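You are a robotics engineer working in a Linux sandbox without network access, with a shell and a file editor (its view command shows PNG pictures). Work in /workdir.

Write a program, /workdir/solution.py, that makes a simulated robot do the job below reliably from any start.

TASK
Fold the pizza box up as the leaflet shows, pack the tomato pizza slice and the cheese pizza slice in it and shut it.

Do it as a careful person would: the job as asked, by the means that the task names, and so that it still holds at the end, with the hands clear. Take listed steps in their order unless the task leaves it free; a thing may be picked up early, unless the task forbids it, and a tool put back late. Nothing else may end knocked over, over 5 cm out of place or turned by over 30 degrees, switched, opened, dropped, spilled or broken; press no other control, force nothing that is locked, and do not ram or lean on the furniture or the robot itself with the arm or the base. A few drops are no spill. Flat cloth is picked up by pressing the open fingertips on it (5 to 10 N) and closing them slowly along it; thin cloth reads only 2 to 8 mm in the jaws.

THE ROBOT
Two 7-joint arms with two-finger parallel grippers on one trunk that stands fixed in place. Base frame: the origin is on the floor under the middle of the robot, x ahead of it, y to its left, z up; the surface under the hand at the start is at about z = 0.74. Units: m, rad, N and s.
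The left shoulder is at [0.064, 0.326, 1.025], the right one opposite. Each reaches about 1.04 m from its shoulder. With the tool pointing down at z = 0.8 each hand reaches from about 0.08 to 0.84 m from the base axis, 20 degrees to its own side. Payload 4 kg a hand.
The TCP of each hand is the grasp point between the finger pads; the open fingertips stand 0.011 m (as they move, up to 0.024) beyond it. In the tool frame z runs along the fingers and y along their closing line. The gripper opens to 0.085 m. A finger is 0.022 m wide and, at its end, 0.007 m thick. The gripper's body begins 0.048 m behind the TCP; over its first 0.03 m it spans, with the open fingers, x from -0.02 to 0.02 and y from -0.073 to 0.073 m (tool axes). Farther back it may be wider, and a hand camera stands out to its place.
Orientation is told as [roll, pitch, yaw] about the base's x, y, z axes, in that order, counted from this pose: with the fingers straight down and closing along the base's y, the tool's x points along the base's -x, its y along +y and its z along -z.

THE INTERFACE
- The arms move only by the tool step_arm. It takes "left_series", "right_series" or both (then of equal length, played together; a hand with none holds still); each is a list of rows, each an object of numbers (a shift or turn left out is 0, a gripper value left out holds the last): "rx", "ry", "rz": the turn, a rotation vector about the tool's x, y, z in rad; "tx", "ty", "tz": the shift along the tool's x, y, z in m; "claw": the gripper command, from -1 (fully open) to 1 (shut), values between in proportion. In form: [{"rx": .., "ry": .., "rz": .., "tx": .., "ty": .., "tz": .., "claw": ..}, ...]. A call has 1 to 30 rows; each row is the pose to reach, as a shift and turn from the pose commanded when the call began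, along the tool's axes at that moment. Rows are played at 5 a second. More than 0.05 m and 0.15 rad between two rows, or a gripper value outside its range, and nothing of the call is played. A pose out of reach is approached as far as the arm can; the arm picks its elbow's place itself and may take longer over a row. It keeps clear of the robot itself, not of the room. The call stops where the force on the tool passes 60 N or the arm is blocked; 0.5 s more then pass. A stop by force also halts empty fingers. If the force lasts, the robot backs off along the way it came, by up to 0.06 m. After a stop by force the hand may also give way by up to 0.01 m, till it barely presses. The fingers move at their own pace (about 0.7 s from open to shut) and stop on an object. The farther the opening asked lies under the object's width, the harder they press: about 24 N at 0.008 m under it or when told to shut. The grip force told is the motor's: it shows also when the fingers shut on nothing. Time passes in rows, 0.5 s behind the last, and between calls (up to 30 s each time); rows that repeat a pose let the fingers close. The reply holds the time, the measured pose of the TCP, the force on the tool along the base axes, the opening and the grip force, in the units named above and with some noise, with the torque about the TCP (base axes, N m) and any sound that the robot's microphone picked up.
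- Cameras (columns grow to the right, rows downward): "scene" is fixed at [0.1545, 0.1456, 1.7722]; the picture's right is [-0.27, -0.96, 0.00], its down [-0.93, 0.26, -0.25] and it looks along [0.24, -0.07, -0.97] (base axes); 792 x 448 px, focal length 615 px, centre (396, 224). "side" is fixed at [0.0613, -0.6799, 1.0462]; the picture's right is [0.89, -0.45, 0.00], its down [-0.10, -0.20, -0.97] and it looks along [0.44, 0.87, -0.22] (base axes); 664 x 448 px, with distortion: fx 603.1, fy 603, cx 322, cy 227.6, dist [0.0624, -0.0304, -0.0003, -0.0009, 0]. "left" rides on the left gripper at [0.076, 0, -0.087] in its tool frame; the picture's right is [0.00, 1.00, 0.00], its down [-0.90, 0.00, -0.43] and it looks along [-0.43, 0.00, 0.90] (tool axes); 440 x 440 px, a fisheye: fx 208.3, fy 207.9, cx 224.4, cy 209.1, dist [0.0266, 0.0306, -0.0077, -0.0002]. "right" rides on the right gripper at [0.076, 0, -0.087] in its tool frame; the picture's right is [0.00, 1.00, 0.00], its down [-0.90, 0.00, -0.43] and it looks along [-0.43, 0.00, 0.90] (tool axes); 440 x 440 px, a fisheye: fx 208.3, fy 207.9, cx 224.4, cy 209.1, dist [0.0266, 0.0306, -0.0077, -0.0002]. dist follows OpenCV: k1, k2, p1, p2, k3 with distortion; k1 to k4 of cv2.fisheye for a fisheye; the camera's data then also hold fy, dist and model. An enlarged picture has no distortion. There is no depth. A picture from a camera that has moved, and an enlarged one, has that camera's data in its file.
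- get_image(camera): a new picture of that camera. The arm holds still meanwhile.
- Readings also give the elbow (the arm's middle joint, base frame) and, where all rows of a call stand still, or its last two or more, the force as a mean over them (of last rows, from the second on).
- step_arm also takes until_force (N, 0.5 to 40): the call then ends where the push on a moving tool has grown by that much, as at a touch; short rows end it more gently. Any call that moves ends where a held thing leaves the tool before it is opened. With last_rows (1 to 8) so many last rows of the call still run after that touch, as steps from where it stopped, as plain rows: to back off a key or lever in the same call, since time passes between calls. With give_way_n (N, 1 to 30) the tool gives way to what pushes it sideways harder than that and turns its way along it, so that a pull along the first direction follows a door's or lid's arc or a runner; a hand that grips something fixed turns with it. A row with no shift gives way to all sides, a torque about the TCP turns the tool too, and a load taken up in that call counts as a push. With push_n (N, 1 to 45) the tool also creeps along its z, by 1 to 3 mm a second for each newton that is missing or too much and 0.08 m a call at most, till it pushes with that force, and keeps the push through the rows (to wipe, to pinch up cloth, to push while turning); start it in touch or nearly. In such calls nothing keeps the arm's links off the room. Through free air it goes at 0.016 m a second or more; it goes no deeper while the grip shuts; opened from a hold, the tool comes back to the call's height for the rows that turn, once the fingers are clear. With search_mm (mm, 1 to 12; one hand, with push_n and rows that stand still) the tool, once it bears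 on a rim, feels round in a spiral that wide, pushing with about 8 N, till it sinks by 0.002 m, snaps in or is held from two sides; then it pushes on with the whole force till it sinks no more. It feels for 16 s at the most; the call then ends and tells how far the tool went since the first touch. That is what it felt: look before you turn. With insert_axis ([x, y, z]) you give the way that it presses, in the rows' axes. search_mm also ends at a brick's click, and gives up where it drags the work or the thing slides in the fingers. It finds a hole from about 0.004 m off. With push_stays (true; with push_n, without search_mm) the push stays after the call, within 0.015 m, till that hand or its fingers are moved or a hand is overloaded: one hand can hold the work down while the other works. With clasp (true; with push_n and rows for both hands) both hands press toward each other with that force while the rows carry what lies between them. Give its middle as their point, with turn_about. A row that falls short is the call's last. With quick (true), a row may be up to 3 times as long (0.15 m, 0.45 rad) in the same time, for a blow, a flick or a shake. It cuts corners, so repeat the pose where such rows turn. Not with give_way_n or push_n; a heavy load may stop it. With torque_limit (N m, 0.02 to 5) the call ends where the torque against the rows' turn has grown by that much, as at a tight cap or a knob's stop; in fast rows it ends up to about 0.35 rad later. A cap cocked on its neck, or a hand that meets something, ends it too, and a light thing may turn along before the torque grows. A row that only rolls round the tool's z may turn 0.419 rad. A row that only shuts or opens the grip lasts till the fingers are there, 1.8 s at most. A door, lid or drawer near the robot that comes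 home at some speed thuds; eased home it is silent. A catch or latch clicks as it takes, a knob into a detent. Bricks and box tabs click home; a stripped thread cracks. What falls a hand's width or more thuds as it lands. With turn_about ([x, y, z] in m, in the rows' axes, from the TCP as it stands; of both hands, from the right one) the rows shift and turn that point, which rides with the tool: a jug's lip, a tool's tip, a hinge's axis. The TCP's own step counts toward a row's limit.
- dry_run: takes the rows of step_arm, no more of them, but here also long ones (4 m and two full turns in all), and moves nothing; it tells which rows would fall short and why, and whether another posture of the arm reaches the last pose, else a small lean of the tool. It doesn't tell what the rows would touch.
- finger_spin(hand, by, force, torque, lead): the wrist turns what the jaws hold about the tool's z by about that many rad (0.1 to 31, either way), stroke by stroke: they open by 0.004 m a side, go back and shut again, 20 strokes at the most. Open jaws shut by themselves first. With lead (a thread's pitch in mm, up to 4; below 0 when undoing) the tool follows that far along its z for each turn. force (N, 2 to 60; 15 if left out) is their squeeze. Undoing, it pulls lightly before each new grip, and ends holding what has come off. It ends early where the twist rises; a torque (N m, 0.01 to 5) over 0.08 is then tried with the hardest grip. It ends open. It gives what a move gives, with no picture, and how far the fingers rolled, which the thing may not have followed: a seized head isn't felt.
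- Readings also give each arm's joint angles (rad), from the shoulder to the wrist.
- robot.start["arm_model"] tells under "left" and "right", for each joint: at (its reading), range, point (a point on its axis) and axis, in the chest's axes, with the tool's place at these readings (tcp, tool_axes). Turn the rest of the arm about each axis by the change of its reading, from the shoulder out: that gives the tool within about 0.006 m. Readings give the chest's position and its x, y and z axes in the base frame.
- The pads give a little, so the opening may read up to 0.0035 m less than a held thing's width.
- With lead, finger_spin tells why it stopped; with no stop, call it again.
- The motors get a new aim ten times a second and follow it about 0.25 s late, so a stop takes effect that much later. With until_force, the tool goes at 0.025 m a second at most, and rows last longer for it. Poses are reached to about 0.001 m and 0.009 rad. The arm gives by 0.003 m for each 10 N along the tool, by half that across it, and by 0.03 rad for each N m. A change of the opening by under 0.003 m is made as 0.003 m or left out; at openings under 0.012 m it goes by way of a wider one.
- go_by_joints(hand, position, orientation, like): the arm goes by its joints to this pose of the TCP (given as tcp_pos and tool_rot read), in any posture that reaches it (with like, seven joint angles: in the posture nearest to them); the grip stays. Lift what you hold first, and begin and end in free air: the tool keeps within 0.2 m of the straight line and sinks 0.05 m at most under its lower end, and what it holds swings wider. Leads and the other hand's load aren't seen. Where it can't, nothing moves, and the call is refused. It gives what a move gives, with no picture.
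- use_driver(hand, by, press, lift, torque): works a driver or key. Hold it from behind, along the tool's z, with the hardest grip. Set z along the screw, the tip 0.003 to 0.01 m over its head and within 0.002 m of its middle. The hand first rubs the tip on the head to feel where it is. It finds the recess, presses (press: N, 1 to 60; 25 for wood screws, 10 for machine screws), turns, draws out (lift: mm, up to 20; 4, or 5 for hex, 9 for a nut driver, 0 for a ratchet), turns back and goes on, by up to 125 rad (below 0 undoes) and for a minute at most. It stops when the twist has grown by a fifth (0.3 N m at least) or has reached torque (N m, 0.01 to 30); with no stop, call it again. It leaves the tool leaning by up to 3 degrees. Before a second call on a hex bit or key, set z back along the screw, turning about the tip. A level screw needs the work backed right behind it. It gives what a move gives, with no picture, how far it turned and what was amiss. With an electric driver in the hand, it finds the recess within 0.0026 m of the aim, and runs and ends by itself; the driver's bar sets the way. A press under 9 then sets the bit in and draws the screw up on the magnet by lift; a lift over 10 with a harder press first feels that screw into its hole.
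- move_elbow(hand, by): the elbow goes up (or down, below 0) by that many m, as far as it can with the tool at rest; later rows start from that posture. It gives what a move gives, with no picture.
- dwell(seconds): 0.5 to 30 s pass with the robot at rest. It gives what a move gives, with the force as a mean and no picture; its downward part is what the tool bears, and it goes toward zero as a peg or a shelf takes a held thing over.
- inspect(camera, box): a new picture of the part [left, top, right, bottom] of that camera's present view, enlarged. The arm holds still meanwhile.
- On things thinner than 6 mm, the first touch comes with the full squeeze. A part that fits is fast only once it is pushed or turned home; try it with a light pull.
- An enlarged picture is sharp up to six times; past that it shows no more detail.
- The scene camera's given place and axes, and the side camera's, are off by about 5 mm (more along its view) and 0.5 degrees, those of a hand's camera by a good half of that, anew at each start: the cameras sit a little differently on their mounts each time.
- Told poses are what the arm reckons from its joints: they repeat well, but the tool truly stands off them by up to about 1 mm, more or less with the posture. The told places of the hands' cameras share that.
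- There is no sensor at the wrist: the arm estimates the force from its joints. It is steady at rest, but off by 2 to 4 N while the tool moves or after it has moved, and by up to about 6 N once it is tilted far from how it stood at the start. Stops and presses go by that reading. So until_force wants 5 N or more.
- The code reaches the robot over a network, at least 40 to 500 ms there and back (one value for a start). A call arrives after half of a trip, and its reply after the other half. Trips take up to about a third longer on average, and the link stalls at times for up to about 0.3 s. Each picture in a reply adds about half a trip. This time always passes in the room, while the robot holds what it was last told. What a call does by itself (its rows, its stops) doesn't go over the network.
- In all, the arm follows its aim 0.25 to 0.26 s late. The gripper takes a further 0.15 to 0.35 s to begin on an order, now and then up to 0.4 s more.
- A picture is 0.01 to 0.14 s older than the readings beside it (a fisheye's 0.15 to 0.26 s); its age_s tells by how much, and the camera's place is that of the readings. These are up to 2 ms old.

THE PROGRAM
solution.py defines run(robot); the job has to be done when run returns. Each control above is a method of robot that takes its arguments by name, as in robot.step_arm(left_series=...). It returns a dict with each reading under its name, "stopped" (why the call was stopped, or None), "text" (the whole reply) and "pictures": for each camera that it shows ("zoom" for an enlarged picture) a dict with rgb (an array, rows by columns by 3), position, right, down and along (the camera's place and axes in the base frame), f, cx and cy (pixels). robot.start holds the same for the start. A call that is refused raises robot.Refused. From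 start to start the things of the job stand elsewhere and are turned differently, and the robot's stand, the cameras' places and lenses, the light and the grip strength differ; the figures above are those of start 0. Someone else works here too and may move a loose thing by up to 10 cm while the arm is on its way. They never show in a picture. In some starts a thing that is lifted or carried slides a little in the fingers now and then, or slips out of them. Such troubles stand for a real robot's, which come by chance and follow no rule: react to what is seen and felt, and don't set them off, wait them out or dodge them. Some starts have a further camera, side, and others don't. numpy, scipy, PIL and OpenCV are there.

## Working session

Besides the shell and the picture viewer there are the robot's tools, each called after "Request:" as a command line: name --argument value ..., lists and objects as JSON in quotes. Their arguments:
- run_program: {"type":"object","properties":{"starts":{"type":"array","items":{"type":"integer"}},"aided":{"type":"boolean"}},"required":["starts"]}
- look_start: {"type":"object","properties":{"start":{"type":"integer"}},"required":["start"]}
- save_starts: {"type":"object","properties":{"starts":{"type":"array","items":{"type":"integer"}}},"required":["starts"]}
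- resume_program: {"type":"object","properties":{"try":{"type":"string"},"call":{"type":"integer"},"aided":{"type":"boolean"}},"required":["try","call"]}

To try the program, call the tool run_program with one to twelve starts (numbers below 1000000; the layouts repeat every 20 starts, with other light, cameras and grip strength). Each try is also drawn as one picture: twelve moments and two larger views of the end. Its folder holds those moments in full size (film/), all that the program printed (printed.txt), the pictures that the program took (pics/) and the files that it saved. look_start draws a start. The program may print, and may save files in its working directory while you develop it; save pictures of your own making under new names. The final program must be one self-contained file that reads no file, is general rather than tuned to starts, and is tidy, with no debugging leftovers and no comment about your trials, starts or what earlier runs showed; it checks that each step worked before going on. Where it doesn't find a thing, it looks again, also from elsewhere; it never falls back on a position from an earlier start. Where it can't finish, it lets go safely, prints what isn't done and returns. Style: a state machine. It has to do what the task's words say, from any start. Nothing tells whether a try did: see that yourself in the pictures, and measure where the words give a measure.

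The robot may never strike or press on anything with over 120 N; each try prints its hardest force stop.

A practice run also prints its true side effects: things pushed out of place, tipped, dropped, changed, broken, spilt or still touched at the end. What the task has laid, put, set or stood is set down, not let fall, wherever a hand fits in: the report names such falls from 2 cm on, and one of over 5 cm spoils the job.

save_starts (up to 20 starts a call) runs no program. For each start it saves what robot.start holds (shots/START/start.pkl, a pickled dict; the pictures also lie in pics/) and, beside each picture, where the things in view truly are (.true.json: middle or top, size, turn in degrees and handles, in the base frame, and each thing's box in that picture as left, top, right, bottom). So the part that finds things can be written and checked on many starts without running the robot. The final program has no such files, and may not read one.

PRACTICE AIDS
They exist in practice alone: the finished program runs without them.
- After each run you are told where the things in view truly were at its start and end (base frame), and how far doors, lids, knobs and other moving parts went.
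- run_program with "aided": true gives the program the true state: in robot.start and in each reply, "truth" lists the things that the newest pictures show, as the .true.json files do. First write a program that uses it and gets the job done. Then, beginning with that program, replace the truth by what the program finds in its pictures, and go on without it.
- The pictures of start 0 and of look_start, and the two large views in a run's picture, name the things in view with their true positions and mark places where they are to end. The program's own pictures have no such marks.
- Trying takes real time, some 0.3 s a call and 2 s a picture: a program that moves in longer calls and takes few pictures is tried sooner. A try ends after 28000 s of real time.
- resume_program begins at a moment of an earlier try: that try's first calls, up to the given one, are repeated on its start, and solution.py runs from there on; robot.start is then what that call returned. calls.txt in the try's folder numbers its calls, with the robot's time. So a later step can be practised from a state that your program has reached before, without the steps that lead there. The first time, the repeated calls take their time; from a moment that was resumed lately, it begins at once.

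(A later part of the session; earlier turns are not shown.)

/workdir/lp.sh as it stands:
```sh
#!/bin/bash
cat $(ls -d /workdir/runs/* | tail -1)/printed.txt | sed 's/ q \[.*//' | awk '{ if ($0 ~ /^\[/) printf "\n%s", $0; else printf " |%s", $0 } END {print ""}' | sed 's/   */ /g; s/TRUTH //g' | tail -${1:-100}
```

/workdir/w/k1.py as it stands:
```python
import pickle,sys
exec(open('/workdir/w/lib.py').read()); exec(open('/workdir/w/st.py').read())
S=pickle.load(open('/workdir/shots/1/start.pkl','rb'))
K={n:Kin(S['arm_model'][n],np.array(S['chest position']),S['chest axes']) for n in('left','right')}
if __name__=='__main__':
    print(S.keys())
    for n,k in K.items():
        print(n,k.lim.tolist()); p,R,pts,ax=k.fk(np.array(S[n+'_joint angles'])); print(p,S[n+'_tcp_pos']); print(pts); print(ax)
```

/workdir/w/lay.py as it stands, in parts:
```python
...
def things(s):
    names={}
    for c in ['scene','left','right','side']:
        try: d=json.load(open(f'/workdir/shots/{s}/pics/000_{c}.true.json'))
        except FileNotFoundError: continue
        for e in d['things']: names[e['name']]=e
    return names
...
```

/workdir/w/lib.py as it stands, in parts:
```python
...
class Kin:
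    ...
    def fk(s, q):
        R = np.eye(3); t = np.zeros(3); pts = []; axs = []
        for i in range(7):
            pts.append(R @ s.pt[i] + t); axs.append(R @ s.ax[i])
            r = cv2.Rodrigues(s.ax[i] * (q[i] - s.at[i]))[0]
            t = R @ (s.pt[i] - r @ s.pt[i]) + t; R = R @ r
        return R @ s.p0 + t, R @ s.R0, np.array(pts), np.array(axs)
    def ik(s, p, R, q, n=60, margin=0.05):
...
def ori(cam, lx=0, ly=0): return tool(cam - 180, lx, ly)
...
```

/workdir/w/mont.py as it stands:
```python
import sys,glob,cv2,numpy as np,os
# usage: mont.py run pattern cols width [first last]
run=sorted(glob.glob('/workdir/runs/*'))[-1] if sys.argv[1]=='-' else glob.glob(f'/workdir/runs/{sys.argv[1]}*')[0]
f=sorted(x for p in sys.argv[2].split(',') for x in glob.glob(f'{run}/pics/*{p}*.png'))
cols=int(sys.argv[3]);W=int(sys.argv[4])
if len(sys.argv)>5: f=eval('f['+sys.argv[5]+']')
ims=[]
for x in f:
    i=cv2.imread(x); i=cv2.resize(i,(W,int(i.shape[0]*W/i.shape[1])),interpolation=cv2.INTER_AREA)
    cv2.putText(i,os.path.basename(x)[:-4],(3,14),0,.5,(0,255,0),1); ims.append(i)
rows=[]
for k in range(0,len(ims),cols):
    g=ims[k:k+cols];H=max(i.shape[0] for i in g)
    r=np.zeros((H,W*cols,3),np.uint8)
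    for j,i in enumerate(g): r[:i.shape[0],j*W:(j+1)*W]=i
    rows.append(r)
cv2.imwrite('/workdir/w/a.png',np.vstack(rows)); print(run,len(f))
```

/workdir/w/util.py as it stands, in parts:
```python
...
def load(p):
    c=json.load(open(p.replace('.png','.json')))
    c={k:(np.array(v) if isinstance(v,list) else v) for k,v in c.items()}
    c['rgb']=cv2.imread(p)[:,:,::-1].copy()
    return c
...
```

Request:
resume_program --try "038_start1" --call 309 --aided true

```text
start 1: the program ran to its end; ended at 652 s after 67 calls; force stops 0; side effects: none; picture: runs/039_start1/film.png
truly, at the start (base frame, m): pizza box middle [0.409, 0.178, 0.741], turned 0.0 degrees; tomato pizza slice middle [0.425, -0.104, 0.757], turned 1.0 degrees; pizza box inside top [0.409, 0.18, 0.743], turned 0.0 degrees; cheese pizza slice middle [0.513, -0.103, 0.757], turned 1.0 degrees; clear pane middle [0.473, -0.25, 0.794], turned 0.0 degrees; pizza box right side middle [0.515, 0.177, 0.741], turned to 0.0 degrees (shut 90.0, open 0.0); pizza box right back ear middle [0.516, 0.288, 0.741], turned to 0.0 degrees (shut 90.0, open 0.0); pizza box back wall middle [0.41, 0.289, 0.741], turned to -0.0 degrees (shut 90.0, open 0.0); pizza box right front ear middle [0.514, 0.065, 0.741], turned to -0.0 degrees (shut 90.0, open 0.0); pizza board middle [0.469, -0.103, 0.744], turned -89.0 degrees; pizza box front wall middle [0.408, 0.068, 0.741], turned to -0.0 degrees (shut 90.0, open 0.0); yellow sign middle [0.473, -0.31, 0.765], turned 0.0 degrees; pane holder middle [0.473, -0.28, 0.752], turned 0.0 degrees; leaflet middle [0.783, 0.156, 0.873], turned -104.0 degrees; pizza box wall top middle [0.408, 0.04, 0.741], turned to 0.0 degrees (shut 90.0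, open 0.0); pizza box right lid wing middle [0.507, 0.397, 0.741], turned to 0.0 degrees (shut 90.0, open 0.0)
truly, at the end (base frame, m): pizza box middle [0.41, 0.113, 0.741], turned 0.0 degrees; tomato pizza slice middle [0.372, 0.115, 0.752], turned 0.0 degrees; pizza box inside top [0.41, 0.115, 0.743], turned 0.0 degrees; cheese pizza slice middle [0.445, 0.115, 0.752], turned 0.0 degrees; pizza box wall top middle [0.41, 0.029, 0.79], turned to 90.2 degrees (shut 90.0, open 0.0); pizza box lid middle [0.41, 0.12, 0.788], turned to 93.5 degrees (shut 90.0, open 0.0); pizza box lid flap middle [0.41, 0.038, 0.767], turned to 86.2 degrees (shut 90.0, open 0.0); pizza box inner wall middle [0.41, 0.033, 0.766], turned to 89.0 degrees (shut 90.0, open 0.0); pizza box front wall middle [0.41, 0.026, 0.766], turned to 89.4 degrees (shut 90.0, open 0.0); pizza box right front ear middle [0.463, 0.03, 0.766], turned to 89.6 degrees (shut 90.0, open 0.0); pizza box left lid wing middle [0.337, 0.117, 0.77], turned to 102.8 degrees (shut 90.0, open 0.0); pizza box right lid wing middle [0.483, 0.117, 0.77], turned to 101.8 degrees (shut 90.0, open 0.0); pizza box left side middle [0.328, 0.113, 0.766], turned to 89.4 degrees (shut 90.0, open 0.0); pizza box right side middle [0.492, 0.113, 0.766], turned to 89.4 degrees (shut 90.0, open 0.0); pizza board middle [0.469, -0.103, 0.744], turned -89.0 degrees; pizza box back wall middle [0.41, 0.201, 0.766], turned to 87.5 degrees (shut 90.0, open 0.0)
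truly, parts that move: pizza box right side turns from 90 (shut) to 0 (open) degrees: 0 at the start, 0 to 89.6 on the way, 89.4 at the end; pizza box right back ear turns from 90 (shut) to 0 (open) degrees: 0 at the start, 0 to 90.1 on the way, 89.4 at the end; pizza box back wall turns from 90 (shut) to 0 (open) degrees: -0 at the start, -0 to 90.6 on the way, 87.5 at the end; pizza box right front ear turns from 90 (shut) to 0 (open) degrees: -0 at the start, -0 to 90.9 on the way, 89.6 at the end; pizza box front wall turns from 90 (shut) to 0 (open) degrees: -0 at the start, -0 to 90.6 on the way, 89.4 at the end; pizza box wall top turns from 90 (shut) to 0 (open) degrees: 0 at the start, 0 to 90.4 on the way, 90.2 at the end; pizza box right lid wing turns from 90 (shut) to 0 (open) degrees: 0 at the start, 0 to 102.1 on the way, 101.8 at the end; pizza box lid flap turns from 90 (shut) to 0 (open) degrees: 63 at the start, 62.4 to 119.5 on the way, 86.2 at the end
k -80 
   r tip [ -0.1 -78.   52.5] err [-0.1 -0.7  0.1] 0.004 F [ 0.1 -2.5 -0.2] op 40.0 q [ 0.   1.  -1.1  1.8 -2.1 -0.8  0. ]
   TRUTH ([0.41, 0.114, 0.741], 0.0, 0) bw=90 fw=89 iw=89 lbe=90 llw=103 ls=89 l=68 lf=109 rbe=90 rfe=90 rlw=102 wt=90
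[586s] down 164 
   l tip [-0.3 42.9 65.9] err [-0.3  1.3  2.9] 0.004 F [-2.4  4.7  7.2] op 40.4 q [-0.1  0.7 -0.9  2.  -2.4 -0.8  0.4]
   TRUTH ([0.41, 0.114, 0.741], 0.0, 0) bw=90 fw=89 iw=89 lbe=90 llw=103 ls=89 l=71 lf=115 rbe=90 rfe=90 rlw=102 wt=90
[588s] down 169 
   l tip [-0.1 41.9 62.6] err [-0.1  2.3  3.7] 0.006 F [-1.9  7.4  8.7] op 40.4 q [-0.1  0.7 -0.9  2.  -2.4 -0.8  0.4]
   TRUTH ([0.41, 0.114, 0.741], 0.0, 0) bw=90 fw=89 iw=89 lbe=90 llw=103 l=75 lf=119 rbe=90 rfe=90 rlw=102 rs=89 wt=90
[590s] down 174 
   l tip [ 0.2 41.5 62.2] err [0.2 3.5 7.4] 0.006 F [-3.1 10.8 17.1] op 40.8 q [-0.1  0.7 -0.9  2.  -2.4 -0.8  0.4]
   TRUTH ([0.41, 0.113, 0.741], 0.0, 0) bw=91 fw=89 iw=89 lbe=90 llw=103 l=75 lf=120 rbe=90 rfe=90 rlw=102 rs=89 wt=90
[592s] away 
   r tip [  -0.3 -121.9   59.6] err [-0.3  0.3  0.2] 0.002 F [1.1 1.7 0. ] op 40.0 q [-0.1  1.  -1.2  1.9 -2.1 -0.8  0.1]
   TRUTH ([0.41, 0.113, 0.741], 0.0, 0) bw=90 fw=89 iw=89 lbe=90 llw=103 ls=89 l=83 lf=95 rbe=90 rfe=90 rlw=102 wt=90
[594s] down 
   l tip [ 0.  36.2 48. ] err [0.  0.1 1. ] 0.004 F [-1.5  0.8  2.6] op 40.0 q [-0.1  0.7 -0.8  2.  -2.4 -0.8  0.4]
   TRUTH ([0.41, 0.113, 0.741], 0.0, 0) bw=90 fw=89 iw=89 lbe=90 llw=103 l=91 lf=89 rbe=90 rfe=90 rlw=102 rs=89 wt=90
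[596s] free 
   l tip [ -0.7  37.5 109.8] err [-0.7 -0.5 -0.2] 0.002 F [-1.1  0.1  0.2] op 40.0 q [-0.2  0.6 -1.   1.9 -2.5 -0.9  0.5]
   TRUTH ([0.41, 0.113, 0.741], 0.0, 0) bw=87 fw=89 iw=89 lbe=89 llw=103 l=91 lf=88 rbe=89 rfe=90 rlw=102 wt=90
[602s] pressed 
   l tip [  0.6 -50.2  47.4] err [ 0.6 -0.2  1.4] 0.002 F [-1.8 -1.1 -0.3] op 40.0 q [ 0.1  0.8 -0.8  1.8 -2.4 -0.9  0.2]
   TRUTH ([0.41, 0.113, 0.741], 0.0, 0) bw=88 fw=89 iw=89 llw=103 ls=89 l=94 lf=86 rbe=89 rfe=90 rlw=102 rs=89 wt=90
[620s] free 
   l tip [  0.  -49.5 131.2] err [0.  0.5 1.2] 0.002 F [-2.  -0.1 -1.9] op 40.0 q [ 0.   0.7 -1.   1.7 -2.5 -1.1  0.4]
   TRUTH ([0.41, 0.113, 0.741], 0.0, 0) bw=88 fw=89 iw=89 llw=103 ls=89 l=94 lf=86 rfe=90 rlw=102 rs=89 wt=90
[651s] later 
   l tip [ -0.1 -49.5 130.9] err [-0.1  0.5  0.9] 0.002 F [-2.  -0.3 -1.8] op 40.0 q [ 0.   0.7 -1.   1.7 -2.5 -1.1  0.4]
   TRUTH ([0.41, 0.113, 0.741], 0.0, 0) bw=88 fw=89 iw=89 llw=103 ls=89 l=94 lf=86 rfe=90 rlw=102 rs=89 wt=90
```

```bash
cd /workdir && ./lp.sh 40 | sed -E 's/ (fw|iw|lbe|rbe|lfe|rfe|wt)=[0-9]+//g' | awk -F'|' '{print $1,$2,$NF}'; python3 w/mont.py - zoom 3 520
```

```text
   ([0.41, 0.117, 0.741], 0.0, 0) bw=30 llw=103 ls=89 l=-1 lf=63 rs=89  ([0.41, 0.117, 0.741], 0.0, 0) bw=30 llw=103 ls=89 l=-1 lf=63 rs=89
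[556s] hold   r tip [ 0.3 -75.1 56. ] err [ 0.3 0.6 12.2] 0.014 F [ 0.8 -5.3 26.1] op 41.2   ([0.41, 0.117, 0.741], 0.0, 0) bw=30 ls=89 l=-1 lf=63 rs=89
[565s] upright   l tip [ -0. 98.1 184.2] err [-0.1 0.2 -0.1] 0.005 F [-1.6 0.5 -1.8] op 40.0   ([0.41, 0.118, 0.741], 0.0, 0) bw=85 llw=103 ls=89 l=7 lf=63 rlw=102 rs=89
[568s] 130   l tip [ 0.8 0.4 156.1] err [ 0.7 -0.3 -0.7] 0.004 F [-3. 2.1 0.3] op 40.0   ([0.41, 0.118, 0.741], 0.0, 0) bw=90 llw=103 ls=89 l=42 lf=63 rlw=102 rs=89
[571s] 142   l tip [ 0.5 54.1 78.4] err [0.5 0.2 0.3] 0.003 F [-1.3 -0.6 1.2] op 40.0   STOP stopped in row 3 (right hand): the held thing left the tool; the commanded pose is now the measured one
[576s] tuck height   l tip [-0.5 43.6 67.2] err [-0.5 -0.2 0.4] 0.003 F [-0.7 1.4 2.3] op 40.0   ([0.41, 0.114, 0.741], 0.0, 0) bw=90 llw=103 ls=89 l=70 lf=62 rlw=102
[578s] tuck -112   r tip [ -0.3 -108.7 61.2] err [-0.3 0.5 -0.2] 0.002 F [ 1.7 1.3 -0.5] op 40.0   ([0.41, 0.114, 0.741], 0.0, 0) bw=90 llw=103 ls=89 l=70 lf=62 rlw=102
[580s] tuck -100   r tip [ 0. -97.8 57. ] err [ 0. -0.6 -0.4] 0.003 F [ 1.8 0.3 -1.4] op 40.0   ([0.41, 0.114, 0.741], 0.0, 0) bw=90 llw=103 ls=89 l=69 lf=80 rlw=102
[582s] tuck -90   r tip [ -0.3 -87.1 52.9] err [-0.3 0.1 -0.5] 0.003 F [ 1.5 0.5 -0.9] op 40.0   ([0.41, 0.114, 0.741], 0.0, 0) bw=90 llw=103 ls=89 l=68 lf=96 rlw=102
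[583s] tuck -80   r tip [ -0.1 -78. 52.5] err [-0.1 -0.7 0.1] 0.004 F [ 0.1 -2.5 -0.2] op 40.0   ([0.41, 0.114, 0.741], 0.0, 0) bw=90 llw=103 ls=89 l=68 lf=109 rlw=102
[586s] down 164   l tip [-0.3 42.9 65.9] err [-0.3 1.3 2.9] 0.004 F [-2.4 4.7 7.2] op 40.4   ([0.41, 0.114, 0.741], 0.0, 0) bw=90 llw=103 ls=89 l=71 lf=115 rlw=102
[588s] down 169   l tip [-0.1 41.9 62.6] err [-0.1 2.3 3.7] 0.006 F [-1.9 7.4 8.7] op 40.4   ([0.41, 0.114, 0.741], 0.0, 0) bw=90 llw=103 l=75 lf=119 rlw=102 rs=89
[590s] down 174   l tip [ 0.2 41.5 62.2] err [0.2 3.5 7.4] 0.006 F [-3.1 10.8 17.1] op 40.8   ([0.41, 0.113, 0.741], 0.0, 0) bw=91 llw=103 l=75 lf=120 rlw=102 rs=89
[592s] away   r tip [ -0.3 -121.9 59.6] err [-0.3 0.3 0.2] 0.002 F [1.1 1.7 0. ] op 40.0   ([0.41, 0.113, 0.741], 0.0, 0) bw=90 llw=103 ls=89 l=83 lf=95 rlw=102
[594s] down   l tip [ 0. 36.2 48. ] err [0. 0.1 1. ] 0.004 F [-1.5 0.8 2.6] op 40.0   ([0.41, 0.113, 0.741], 0.0, 0) bw=90 llw=103 l=91 lf=89 rlw=102 rs=89
[596s] free   l tip [ -0.7 37.5 109.8] err [-0.7 -0.5 -0.2] 0.002 F [-1.1 0.1 0.2] op 40.0   ([0.41, 0.113, 0.741], 0.0, 0) bw=87 llw=103 l=91 lf=88 rlw=102
[602s] pressed   l tip [ 0.6 -50.2 47.4] err [ 0.6 -0.2 1.4] 0.002 F [-1.8 -1.1 -0.3] op 40.0   ([0.41, 0.113, 0.741], 0.0, 0) bw=88 llw=103 ls=89 l=94 lf=86 rlw=102 rs=89
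[620s] free   l tip [ 0. -49.5 131.2] err [0. 0.5 1.2] 0.002 F [-2. -0.1 -1.9] op 40.0   ([0.41, 0.113, 0.741], 0.0, 0) bw=88 llw=103 ls=89 l=94 lf=86 rlw=102 rs=89
[651s] later   l tip [ -0.1 -49.5 130.9] err [-0.1 0.5 0.9] 0.002 F [-2. -0.3 -1.8] op 40.0   ([0.41, 0.113, 0.741], 0.0, 0) bw=88 llw=103 ls=89 l=94 lf=86 rlw=102 rs=89
/workdir/runs/039_start1 5
```

View /workdir/w/a.png

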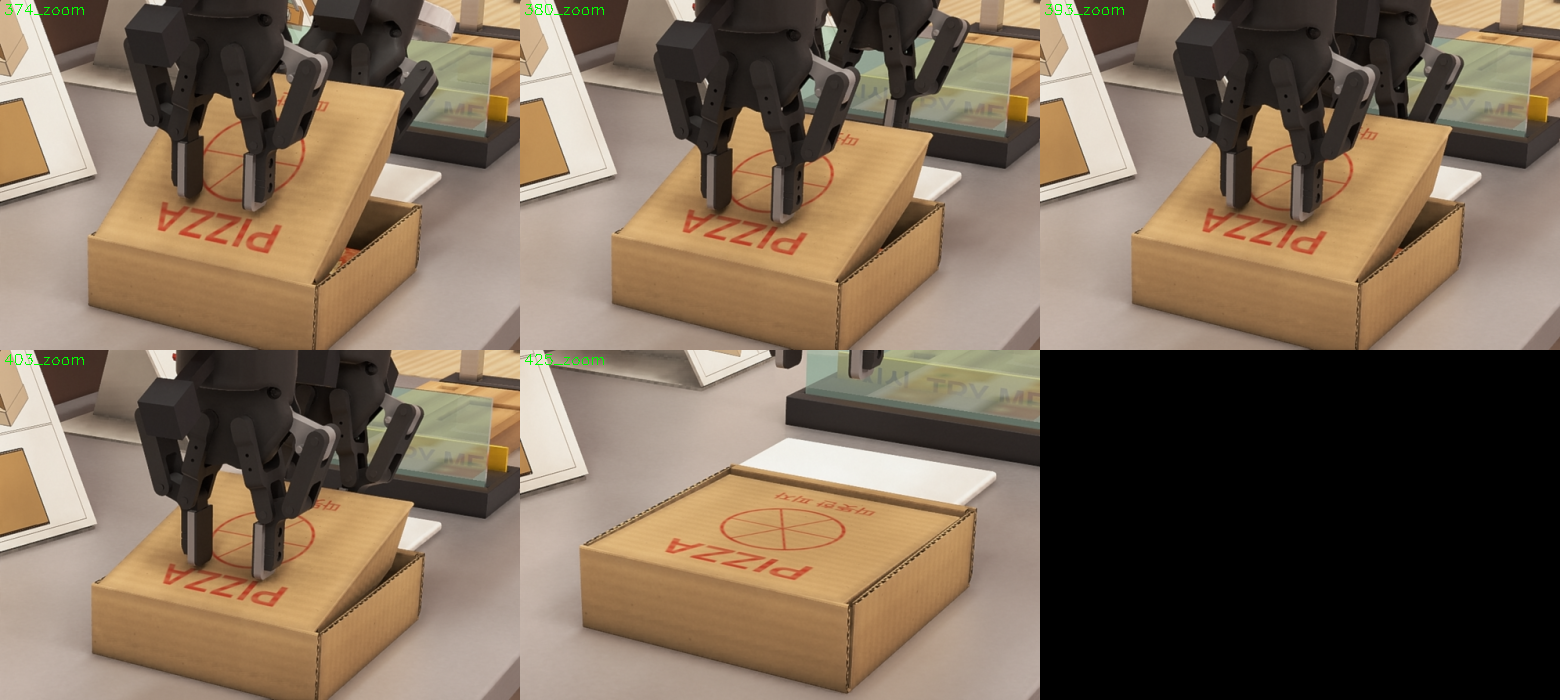

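```bash
cd /workdir
python3 - <<'E'
import sys; sys.path.insert(0,'w')
from lay import *
import pickle
for s in range(20):
    n=things(s); S=pickle.load(open(f'shots/{s}/start.pkl','rb')); c=S['pictures']['scene']
    print(s,n['pizza box']['foot_top_z'],n['pizza box']['size'],n['tomato pizza slice']['size'],np.round(c['position'],2),round(c['f']),c['rgb'].shape[:2],c.get('model'),S['left_tcp_pos'],S['right_tcp_pos'],S['chest position'],list(S['pictures']), round(S['pictures']['left']['f']),S['pictures']['left']['rgb'].shape[:2])
print({k:(v if k!='rgb' else 0) for k,v in S['pictures']['left'].items()})
E
```

```text
0 [0.74, 0.743] [0.163, 0.173, 0.003] [0.052, 0.125, 0.018] [0.15 0.15 1.77] 615 (448, 792) None [0.4678, 0.276, 1.0528] [0.5327, -0.107, 1.0101] [0.0, 0.0, 1.0248] ['scene', 'right', 'left', 'side'] 208 (440, 440)
1 [0.74, 0.743] [0.163, 0.173, 0.003] [0.052, 0.125, 0.018] [0.14 0.12 1.7 ] 553 (448, 792) None [0.5029, 0.2055, 1.0425] [0.4305, -0.1614, 1.0739] [-0.0, 0.0003, 1.025] ['scene', 'right', 'left', 'side'] 208 (440, 440)
2 [0.74, 0.743] [0.163, 0.173, 0.003] [0.052, 0.125, 0.018] [ 0.19 -0.05  1.75] 486 (448, 792) None [0.4995, 0.2139, 1.0323] [0.4607, -0.2898, 1.0585] [0.0001, -0.0, 1.025] ['scene', 'right', 'left', 'side'] 208 (440, 440)
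3 [0.74, 0.743] [0.163, 0.173, 0.003] [0.052, 0.125, 0.018] [0.15 0.02 1.74] 416 (448, 792) None [0.4996, 0.3785, 1.0617] [0.5304, -0.1164, 1.0133] [-0.0001, 0.0001, 1.0248] ['scene', 'right', 'left', 'side'] 208 (440, 440)
4 [0.74, 0.743] [0.163, 0.173, 0.003] [0.052, 0.125, 0.018] [ 0.32 -0.11  1.77] 460 (448, 792) None [0.4895, 0.2354, 0.9811] [0.5111, -0.1846, 1.0386] [0.0, 0.0001, 1.0248] ['scene', 'right', 'left', 'side'] 208 (440, 440)
5 [0.74, 0.743] [0.163, 0.173, 0.003] [0.052, 0.125, 0.018] [0.45 0.02 1.79] 446 (448, 792) None [0.5034, 0.3572, 1.0222] [0.5342, -0.0982, 0.974] [0.0002, -0.0001, 1.0247] ['scene', 'right', 'left', 'side'] 208 (440, 440)
6 [0.74, 0.743] [0.163, 0.173, 0.003] [0.052, 0.125, 0.018] [0.3  0.08 1.8 ] 471 (448, 792) None [0.4794, 0.2554, 1.0007] [0.5108, -0.1861, 1.0356] [-0.0, -0.0001, 1.0248] ['scene', 'right', 'left', 'side'] 208 (440, 440)
7 [0.74, 0.743] [0.163, 0.173, 0.003] [0.052, 0.125, 0.018] [ 0.38 -0.02  1.81] 546 (448, 792) None [0.435, 0.1488, 1.0637] [0.4933, -0.2283, 1.0107] [-0.0001, 0.0001, 1.0248] ['scene', 'right', 'left', 'side'] 208 (440, 440)
8 [0.74, 0.743] [0.163, 0.173, 0.003] [0.052, 0.125, 0.018] [0.2  0.21 1.76] 592 (448, 792) None [0.4867, 0.3292, 1.0454] [0.4531, -0.0786, 1.0354] [-0.0, -0.0, 1.0248] ['scene', 'right', 'left', 'side'] 208 (440, 440)
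9 [0.74, 0.743] [0.163, 0.173, 0.003] [0.052, 0.125, 0.018] [0.3  0.05 1.8 ] 455 (448, 792) None [0.5007, 0.2123, 1.0217] [0.5026, -0.2073, 1.0558] [-0.0002, 0.0001, 1.025] ['scene', 'right', 'left', 'side'] 208 (440, 440)
10 [0.74, 0.743] [0.163, 0.173, 0.003] [0.052, 0.125, 0.018] [ 0.21 -0.15  1.74] 417 (448, 792) None [0.5431, 0.3136, 0.9937] [0.5206, -0.1543, 1.0075] [-0.0002, 0.0003, 1.0248] ['scene', 'right', 'left', 'side'] 208 (440, 440)
11 [0.74, 0.743] [0.163, 0.173, 0.003] [0.052, 0.125, 0.018] [ 0.2  -0.01  1.77] 537 (448, 792) None [0.5003, 0.2133, 1.0397] [0.5091, -0.1905, 0.9805] [0.0, 0.0001, 1.0249] ['scene', 'right', 'left', 'side'] 208 (440, 440)
12 [0.74, 0.743] [0.163, 0.173, 0.003] [0.052, 0.125, 0.018] [0.35 0.   1.79] 563 (448, 792) None [0.5151, 0.1728, 1.0447] [0.509, -0.1906, 1.0307] [0.0, -0.0001, 1.0249] ['scene', 'right', 'left', 'side'] 208 (440, 440)
13 [0.74, 0.743] [0.163, 0.173, 0.003] [0.052, 0.125, 0.018] [0.16 0.14 1.76] 615 (448, 792) None [0.5105, 0.3642, 1.0151] [0.4491, -0.0973, 1.0806] [-0.0001, 0.0002, 1.0247] ['scene', 'right', 'left', 'side'] 208 (440, 440)
14 [0.74, 0.743] [0.163, 0.173, 0.003] [0.052, 0.125, 0.018] [0.06 0.1  1.71] 615 (448, 792) None [0.4874, 0.2402, 1.0491] [0.5151, -0.2631, 0.9728] [-0.0, -0.0, 1.0248] ['scene', 'right', 'left', 'side'] 208 (440, 440)
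15 [0.74, 0.743] [0.163, 0.173, 0.003] [0.052, 0.125, 0.018] [0.2  0.12 1.75] 511 (448, 792) None [0.4716, 0.2703, 1.0591] [0.4542, -0.071, 1.0561] [0.0002, -0.0001, 1.0248] ['scene', 'right', 'left', 'side'] 208 (440, 440)
16 [0.74, 0.743] [0.163, 0.173, 0.003] [0.052, 0.125, 0.018] [ 0.21 -0.04  1.73] 443 (448, 792) None [0.5115, 0.3464, 1.0197] [0.5133, -0.1784, 1.0445] [0.0001, 0.0, 1.0248] ['scene', 'right', 'left', 'side'] 208 (440, 440)
17 [0.74, 0.743] [0.163, 0.173, 0.003] [0.052, 0.125, 0.018] [ 0.08 -0.    1.74] 563 (448, 792) None [0.4326, 0.1557, 1.0685] [0.4204, -0.1881, 1.0777] [0.0, -0.0002, 1.0248] ['scene', 'right', 'left', 'side'] 208 (440, 440)
18 [0.74, 0.743] [0.163, 0.173, 0.003] [0.052, 0.125, 0.018] [0.5  0.07 1.78] 456 (448, 792) None [0.5037, 0.3744, 0.9977] [0.4543, -0.0679, 1.0754] [0.0001, 0.0, 1.0249] ['scene', 'right', 'left', 'side'] 208 (440, 440)
19 [0.74, 0.743] [0.163, 0.173, 0.003] [0.052, 0.125, 0.018] [ 0.18 -0.1   1.71] 440 (448, 792) None [0.5145, 0.3596, 1.0524] [0.4485, -0.1038, 1.0311] [-0.0001, 0.0, 1.0247] ['scene', 'right', 'left', 'side'] 208 (440, 440)
{'position': array([0.437 , 0.3586, 1.1391]), 'right': array([0.0013, 1.    , 0.    ]), 'down': array([ 0.9015, -0.0012,  0.4326]), 'along': array([ 4.326e-01, -6.000e-04, -9.015e-01]), 'f': 208.3, 'cx': 224.4, 'cy': 209.1, 'fy': 207.9, 'dist': array([ 0.0266,  0.0306, -0.0077, -0.0002]), 'model': 'fisheye', 'age_s': 0.222, 'rgb': 0}
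```

```bash
cd /workdir && cat > w/k2.py <<'E'
exec(open('/workdir/w/k1.py').read().split("if __name__")[0])
cams=[pickle.load(open(f'/workdir/shots/{s}/start.pkl','rb'))['pictures']['scene']['position'] for s in range(20)]
G=np.array([[x,y,.74] for x in np.arange(.2,.7,.03) for y in np.arange(-.25,.58,.03)])
def occ(k,q):
    p,R,pts,ax=k.fk(q); ch=[pts[1],pts[3],pts[5],p]
    S_=np.vstack([np.linspace(a,b,10) for a,b in zip(ch,ch[1:])]); out=[]
    for c in cams:
        d=G-c; d/=np.linalg.norm(d,axis=1)[:,None]; v=S_-c
        dist=np.sqrt(np.maximum((v**2).sum(1)[None]-(d@v.T)**2,0)).min(1); out.append((dist<.06).mean())
    return np.mean(out),np.max(out),pts[3]
for n,P,cam,likes in (('left',[[.42,.36,1.08],[.3,.6,1.0],[.25,.62,1.0],[.2,.65,1.0],[.3,.65,.98]],90,[[-0.7,0.6,-1.3,1.6,-2.5,-1.4,1.0],[-1.5,.7,-1.0,1.9,-2.4,-1,1.0],[-1.8,1.0,-1.3,1.9,-2.2,-1,1.0]]),('right',[[.42,-.2,1.08],[.33,-.5,1.0],[.3,-.55,1.0]],-90,[[-0.3,0.6,-1.2,1.5,-2.5,-1.4,0.6],[.6,.6,-1,1.9,-2.5,-1,1.]])):
  for p in P:
    for l in likes:
        q,e=K[n].ik(np.array(p),ori(cam),l); print(n,p,np.round(q,2),round(e,4),*[np.round(x,3) for x in occ(K[n],q)])
E
python3 w/k2.py
```

```text
left [0.42, 0.36, 1.08] [-1.07  0.46 -1.48  1.59 -2.68 -1.51  1.15] 0.0 0.058 0.113 [0.136 0.495 1.405]
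left [0.42, 0.36, 1.08] [-1.06  0.39 -1.37  1.59 -2.76 -1.48  1.23] 0.0001 0.058 0.113 [0.126 0.469 1.417]
left [0.42, 0.36, 1.08] [-1.08  0.51 -1.55  1.59 -2.64 -1.54  1.09] 0.0 0.059 0.113 [0.144 0.511 1.396]
left [0.3, 0.6, 1.0] [-1.8   0.68 -1.59  1.79 -2.45 -1.41  1.65] 0.0 0.0 0.0 [-0.01   0.581  1.356]
left [0.3, 0.6, 1.0] [-1.8   0.57 -1.46  1.79 -2.55 -1.33  1.77] 0.0 0.0 0.0 [-0.001  0.544  1.382]
left [0.3, 0.6, 1.0] [-1.79  0.77 -1.68  1.79 -2.37 -1.49  1.55] 0.0 0.0 0.0 [-0.014  0.61   1.331]
left [0.25, 0.62, 1.0] [-1.98  0.73 -1.68  1.83 -2.41 -1.45  1.72] 0.0 0.0 0.0 [-0.06   0.578  1.343]
left [0.25, 0.62, 1.0] [-1.99  0.57 -1.52  1.83 -2.56 -1.32  1.9 ] 0.0 0.0 0.0 [-0.041  0.527  1.383]
left [0.25, 0.62, 1.0] [-1.96  0.79 -1.74  1.83 -2.37 -1.5   1.66] 0.0 0.0 0.0 [-0.063  0.597  1.327]
left [0.2, 0.65, 1.0] [-2.11  0.81 -1.76  1.83 -2.35 -1.53  1.8 ] 0.0 0.0 0.0 [-0.107  0.582  1.319]
left [0.2, 0.65, 1.0] [-2.15  0.59 -1.53  1.82 -2.53 -1.34  2.04] 0.0001 0.0 0.0 [-0.076  0.516  1.378]
left [0.2, 0.65, 1.0] [-2.11  0.82 -1.76  1.83 -2.34 -1.53  1.8 ] 0.0 0.0 0.0 [-0.107  0.583  1.317]
left [0.3, 0.65, 0.98] [-1.77  0.76 -1.5   1.72 -2.37 -1.41  1.72] 0.0 0.0 0.0 [-0.008  0.607  1.335]
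left [0.3, 0.65, 0.98] [-1.76  0.66 -1.37  1.72 -2.47 -1.33  1.82] 0.0 0.0 0.0 [0.002 0.578 1.36 ]
left [0.3, 0.65, 0.98] [-1.77  0.85 -1.6   1.72 -2.29 -1.5   1.64] 0.0 0.0 0.0 [-0.013  0.633  1.308]
right [0.42, -0.2, 1.08] [-0.55  0.46 -1.37  1.53 -2.69 -1.52  0.75] 0.0 0.019 0.076 [ 0.211 -0.434  1.404]
right [0.42, -0.2, 1.08] [-0.37  0.29 -0.95  1.54 -2.91 -1.44  0.98] 0.0001 0.019 0.076 [ 0.165 -0.379  1.43 ]
right [0.33, -0.5, 1.0] [-1.65  0.61 -1.67  1.9  -2.52 -1.35  1.38] 0.0 0.0 0.0 [ 0.029 -0.564  1.374]
right [0.33, -0.5, 1.0] [-1.12  0.12 -0.61  1.91 -3.   -1.13  2.05] 0.0256 0.0 0.0 [ 0.075 -0.375  1.443]
right [0.3, -0.55, 1.0] [-1.79  0.68 -1.71  1.89 -2.46 -1.41  1.49] 0.0 0.0 0.0 [-0.009 -0.58   1.356]
right [0.3, -0.55, 1.0] [-1.05  0.11 -0.34  1.9  -3.   -1.13  2.27] 0.0397 0.0 0.0 [ 0.078 -0.372  1.443]
```

```bash
mkdir -p /workdir/p && cd /workdir && cat > p/1_motion.py <<'E'
"""Fold a pizza box, pack two slices in it and shut it.

Lengths are in mm and angles in degrees. The box frame has its origin on the table under the middle
of the base panel, +Y toward the lid and +X toward the side that is farther from the robot.
"""
import re
from collections import namedtuple
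from enum import Enum

import cv2
import numpy as np
from scipy import ndimage
from scipy.spatial.transform import Rotation

X, Y, Z = np.eye(3)
TABLE = 740.0
DOWN = np.diag([-1.0, 1.0, -1.0])


class Trouble(Exception):
    """A step did not go as planned."""


def cos(angle):
    return np.cos(np.radians(angle))


def sin(angle):
    return np.sin(np.radians(angle))


def spin(axis, angle):
    """The matrix of a turn about a unit axis."""
    return cv2.Rodrigues(np.asarray(axis, float) * np.radians(angle))[0]


def rotvec(matrix):
    return Rotation.from_matrix(matrix).as_rotvec()


def unit(vector):
    return vector / np.linalg.norm(vector)


def tool(camera, lean_x=0.0, lean_y=0.0):
    """Tool axes with the fingers down, the camera toward an azimuth and the wrist leaning toward +X and +Y."""
    up = unit(np.array([np.tan(np.radians(lean_x)), np.tan(np.radians(lean_y)), 1.0]))
    axis = np.cross(Z, up)
    lean = Rotation.from_rotvec(axis / np.sinc(np.arccos(up[2]) / np.pi)).as_matrix()
    return lean @ spin(Z, camera - 180) @ DOWN


def tip_length(opening):
    """How far the fingertips stand beyond the TCP."""
    return np.interp(opening, [0, 10, 20, 30, 40, 50, 60, 70, 85],
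                     [23.8, 24.3, 24.3, 23.7, 22.5, 20.9, 18.7, 16.0, 10.9])


Aim = namedtuple('Aim', 'point axes opening')


def shifted(aim, shift):
    return aim._replace(point=aim.point + shift)


class Frame:
    """A level frame on the table; it makes hand poses from places given in it."""

    def __init__(self, x, y, yaw, z=TABLE):
        self.origin = np.array([x, y, z], float)
        self.yaw = yaw
        self.axes = spin(Z, yaw)

    def world(self, points):
        return np.asarray(points, float) @ self.axes.T + self.origin

    def local(self, points):
        return (np.asarray(points, float) - self.origin) @ self.axes

    def tips(self, point, axes, opening):
        """The middle between the two fingertips at a point."""
        return Aim(self.world(point - axes[:, 2] * tip_length(opening)), self.axes @ axes, opening)

    def pad(self, point, axes, opening, side):
        """The inner tip edge of the finger that lies toward `side` at a point."""
        toward = axes[:, 1] * np.sign(axes[:, 1] @ side)
        return self.tips(point - toward * opening / 2, axes, opening)


ROBOT = Frame(0, 0, 0)


# ---------------------------------------------------------------- moving the arms

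class Hand:
    """One hand: its last command and its readings."""

    def __init__(self, rig, name):
        self.rig, self.name = rig, name
        self.aim = Aim(self.point, self.axes, min(85.0, self.opening))

    def read(self, key):
        return np.array(self.rig.reply[f'{self.name}_{key}'])

    @property
    def point(self):
        return self.read('tcp_pos') * 1000

    @property
    def axes(self):
        return Rotation.from_euler('xyz', self.read('tool_rot')).as_matrix() @ DOWN

    @property
    def opening(self):
        return float(self.read('opening')) * 1000

    @property
    def give(self):
        """How far the hand has been pushed off its commanded place."""
        return self.point - self.aim.point

    def go(self, *way, **options):
        return self.rig.move({self: way}, **options)

    def grip(self, opening):
        self.go(self.aim._replace(opening=opening), rest=4)


def split(start, way, step, turn):
    """Rows from a start through the aims of a way, none longer than step and turn."""
    rows = []
    for aim in way:
        shift, twist = aim.point - start.point, rotvec(start.axes.T @ aim.axes)
        count = int(np.ceil(max(np.linalg.norm(shift) / step, np.linalg.norm(twist) / np.radians(turn), 1e-6)))
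        for part in np.arange(1, count + 1) / count:
            axes = start.axes @ Rotation.from_rotvec(twist * part).as_matrix()
            rows.append(Aim(start.point + shift * part, axes, aim.opening))
        start = aim
    return rows


class Rig:
    """Both arms, moved through lists of aims."""

    def __init__(self, robot):
        self.robot, self.reply = robot, robot.start
        self.left, self.right = self.hands = Hand(self, 'left'), Hand(self, 'right')
        self.clicks = 0

    def call(self, name, **arguments):
        try:
            self.reply = getattr(self.robot, name)(**arguments)
        except self.robot.Refused as refusal:
            raise Trouble(f'{name} was refused: {refusal}') from None
        self.clicks += str(self.reply.get('heard', '')).count('click')
        return self.reply['stopped']

    def dwell(self, seconds):
        self.call('dwell', seconds=seconds)

    def send(self, rows, **options):
        """Play one call of rows and return why it stopped, if it did."""
        for hand, aims in rows.items():
            series = options[f'{hand.name}_series'] = []
            for aim in aims:
                shift = (aim.point - hand.aim.point) @ hand.aim.axes / 1000
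                twist = rotvec(hand.aim.axes.T @ aim.axes)
                claw = np.clip(1 - aim.opening / 42.5, -1, 1)
                series.append(dict(zip(('tx', 'ty', 'tz', 'rx', 'ry', 'rz', 'claw'),
                                       map(float, (*shift, *twist, claw)))))
        stopped = self.call('step_arm', **options)
        for hand, aims in rows.items():
            hand.aim = aims[-1]
        short = [hand for hand in rows if np.linalg.norm(hand.give) > 30
                 or np.linalg.norm(rotvec(hand.aim.axes.T @ hand.axes)) > 0.12]
        for hand in self.hands if stopped else short:
            hand.aim = Aim(hand.point, hand.axes, hand.aim.opening)
        if short and not stopped:
            raise Trouble(f'the {short[0].name} hand fell short of its pose')
        return stopped

    def move(self, ways, step=40.0, turn=7.5, rest=0, carrying=False, **options):
        """Move the hands along their ways together; tell whether a touch ended the move early.

        Card that springs off a finger stops a call like a dropped load, and a stop relaxes both arms.
        Unless something is being carried, the idle hand then takes up its press again and the move goes on.
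        """
        rows = {hand: split(hand.aim, way, step, turn) for hand, way in ways.items()}
        idle = {hand: hand.aim for hand in self.hands if hand not in ways}
        count = max(map(len, rows.values())) + rest
        rows = {hand: aims + aims[-1:] * (count - len(aims)) for hand, aims in rows.items()}
        while any(rows.values()):
            stopped = self.send({hand: aims[:30] for hand, aims in rows.items()}, **options)
            if not stopped:
                rows = {hand: aims[30:] for hand, aims in rows.items()}
                continue
            if 'left the tool' not in stopped and 'until_force' in options:
                return True
            if 'left the tool' not in stopped or carrying:
                raise Trouble(stopped)
            for hand, aim in idle.items():
                if np.linalg.norm(aim.point - hand.aim.point) > 2:
                    self.send({hand: split(hand.aim, [aim], 6, turn)})
            row = re.search(r'row (\d+)', stopped)
            rows = {hand: aims[min(int(row.group(1)) if row else 30, len(aims)) - 1:] for hand, aims in rows.items()}
            leads = {hand: split(hand.aim, aims[:1], step, turn) for hand, aims in rows.items()}
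            count = max(map(len, leads.values()))
            rows = {hand: leads[hand] + aims[:1] * (count - len(leads[hand])) + aims[1:]
                    for hand, aims in rows.items()}
        return False

    def swing(self, hand, aim, posture):
        """Go to an aim by the joints, in the posture nearest to the given one."""
        orientation = Rotation.from_matrix(aim.axes @ DOWN).as_euler('xyz')
        self.call('go_by_joints', hand=hand.name, position=(aim.point / 1000).tolist(),
                  orientation=orientation.tolist(), like=list(posture))
        hand.aim = aim._replace(opening=hand.aim.opening)
E
cat > p/t_survey.py <<'E'

def run(robot):
    import pickle
    rig = Rig(robot); L, R = rig.hands
    rig.move({h: [Aim(np.r_[h.aim.point[:2], 1090], h.aim.axes, 85)] for h in rig.hands})
    rig.swing(L, ROBOT.tips(np.array([340, 560, 320]), tool(90), 85), [-1.65, 0.65, -1.55, 1.75, -2.5, -1.4, 1.55])
    rig.swing(R, ROBOT.tips(np.array([380, -400, 320]), tool(-90), 85), [-1.2, 0.55, -1.55, 1.75, -2.6, -1.4, 1.1])
    print(L.read('joint angles'), R.read('joint angles'))
    T = {e['name']: e for e in robot.get_image(camera='scene')['truth']}
    c = np.array(T['pizza box']['centre']) * 1000
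    v = np.array(T['pizza box lid flap']['centre']) * 1000 - c
    F = Frame(c[0], c[1], np.degrees(np.arctan2(v[1], v[0])) - 90); print(F.origin, F.yaw)
    G = Frame(max(c[0], 410), c[1], 0)
    P = lambda *a: np.array(a, float)
    rig.move({L: [G.tips(P(0, 100, 190), tool(90), 85)], R: [G.tips(P(0, -100, 190), tool(-90), 85)]}, rest=1)
    robot.get_image(camera='left'); robot.get_image(camera='right')
    rig.move({L: [G.tips(P(60, 130, 190), tool(180), 85)], R: [G.tips(P(-60, -130, 190), tool(0), 85)]}, rest=1)
    robot.get_image(camera='left'); robot.get_image(camera='right')
    rig.move({L: [G.tips(P(0, 130, 190), tool(90), 85), G.tips(P(-30, 130, 190), tool(0), 85)], R: [G.tips(P(0, -130, 190), tool(-90), 85), G.tips(P(60, -130, 190), tool(180), 85)]}, rest=1)
    robot.get_image(camera='left'); robot.get_image(camera='right')
E
cat p/1_motion.py p/t_survey.py > solution.py
```

```text
(no output)
```

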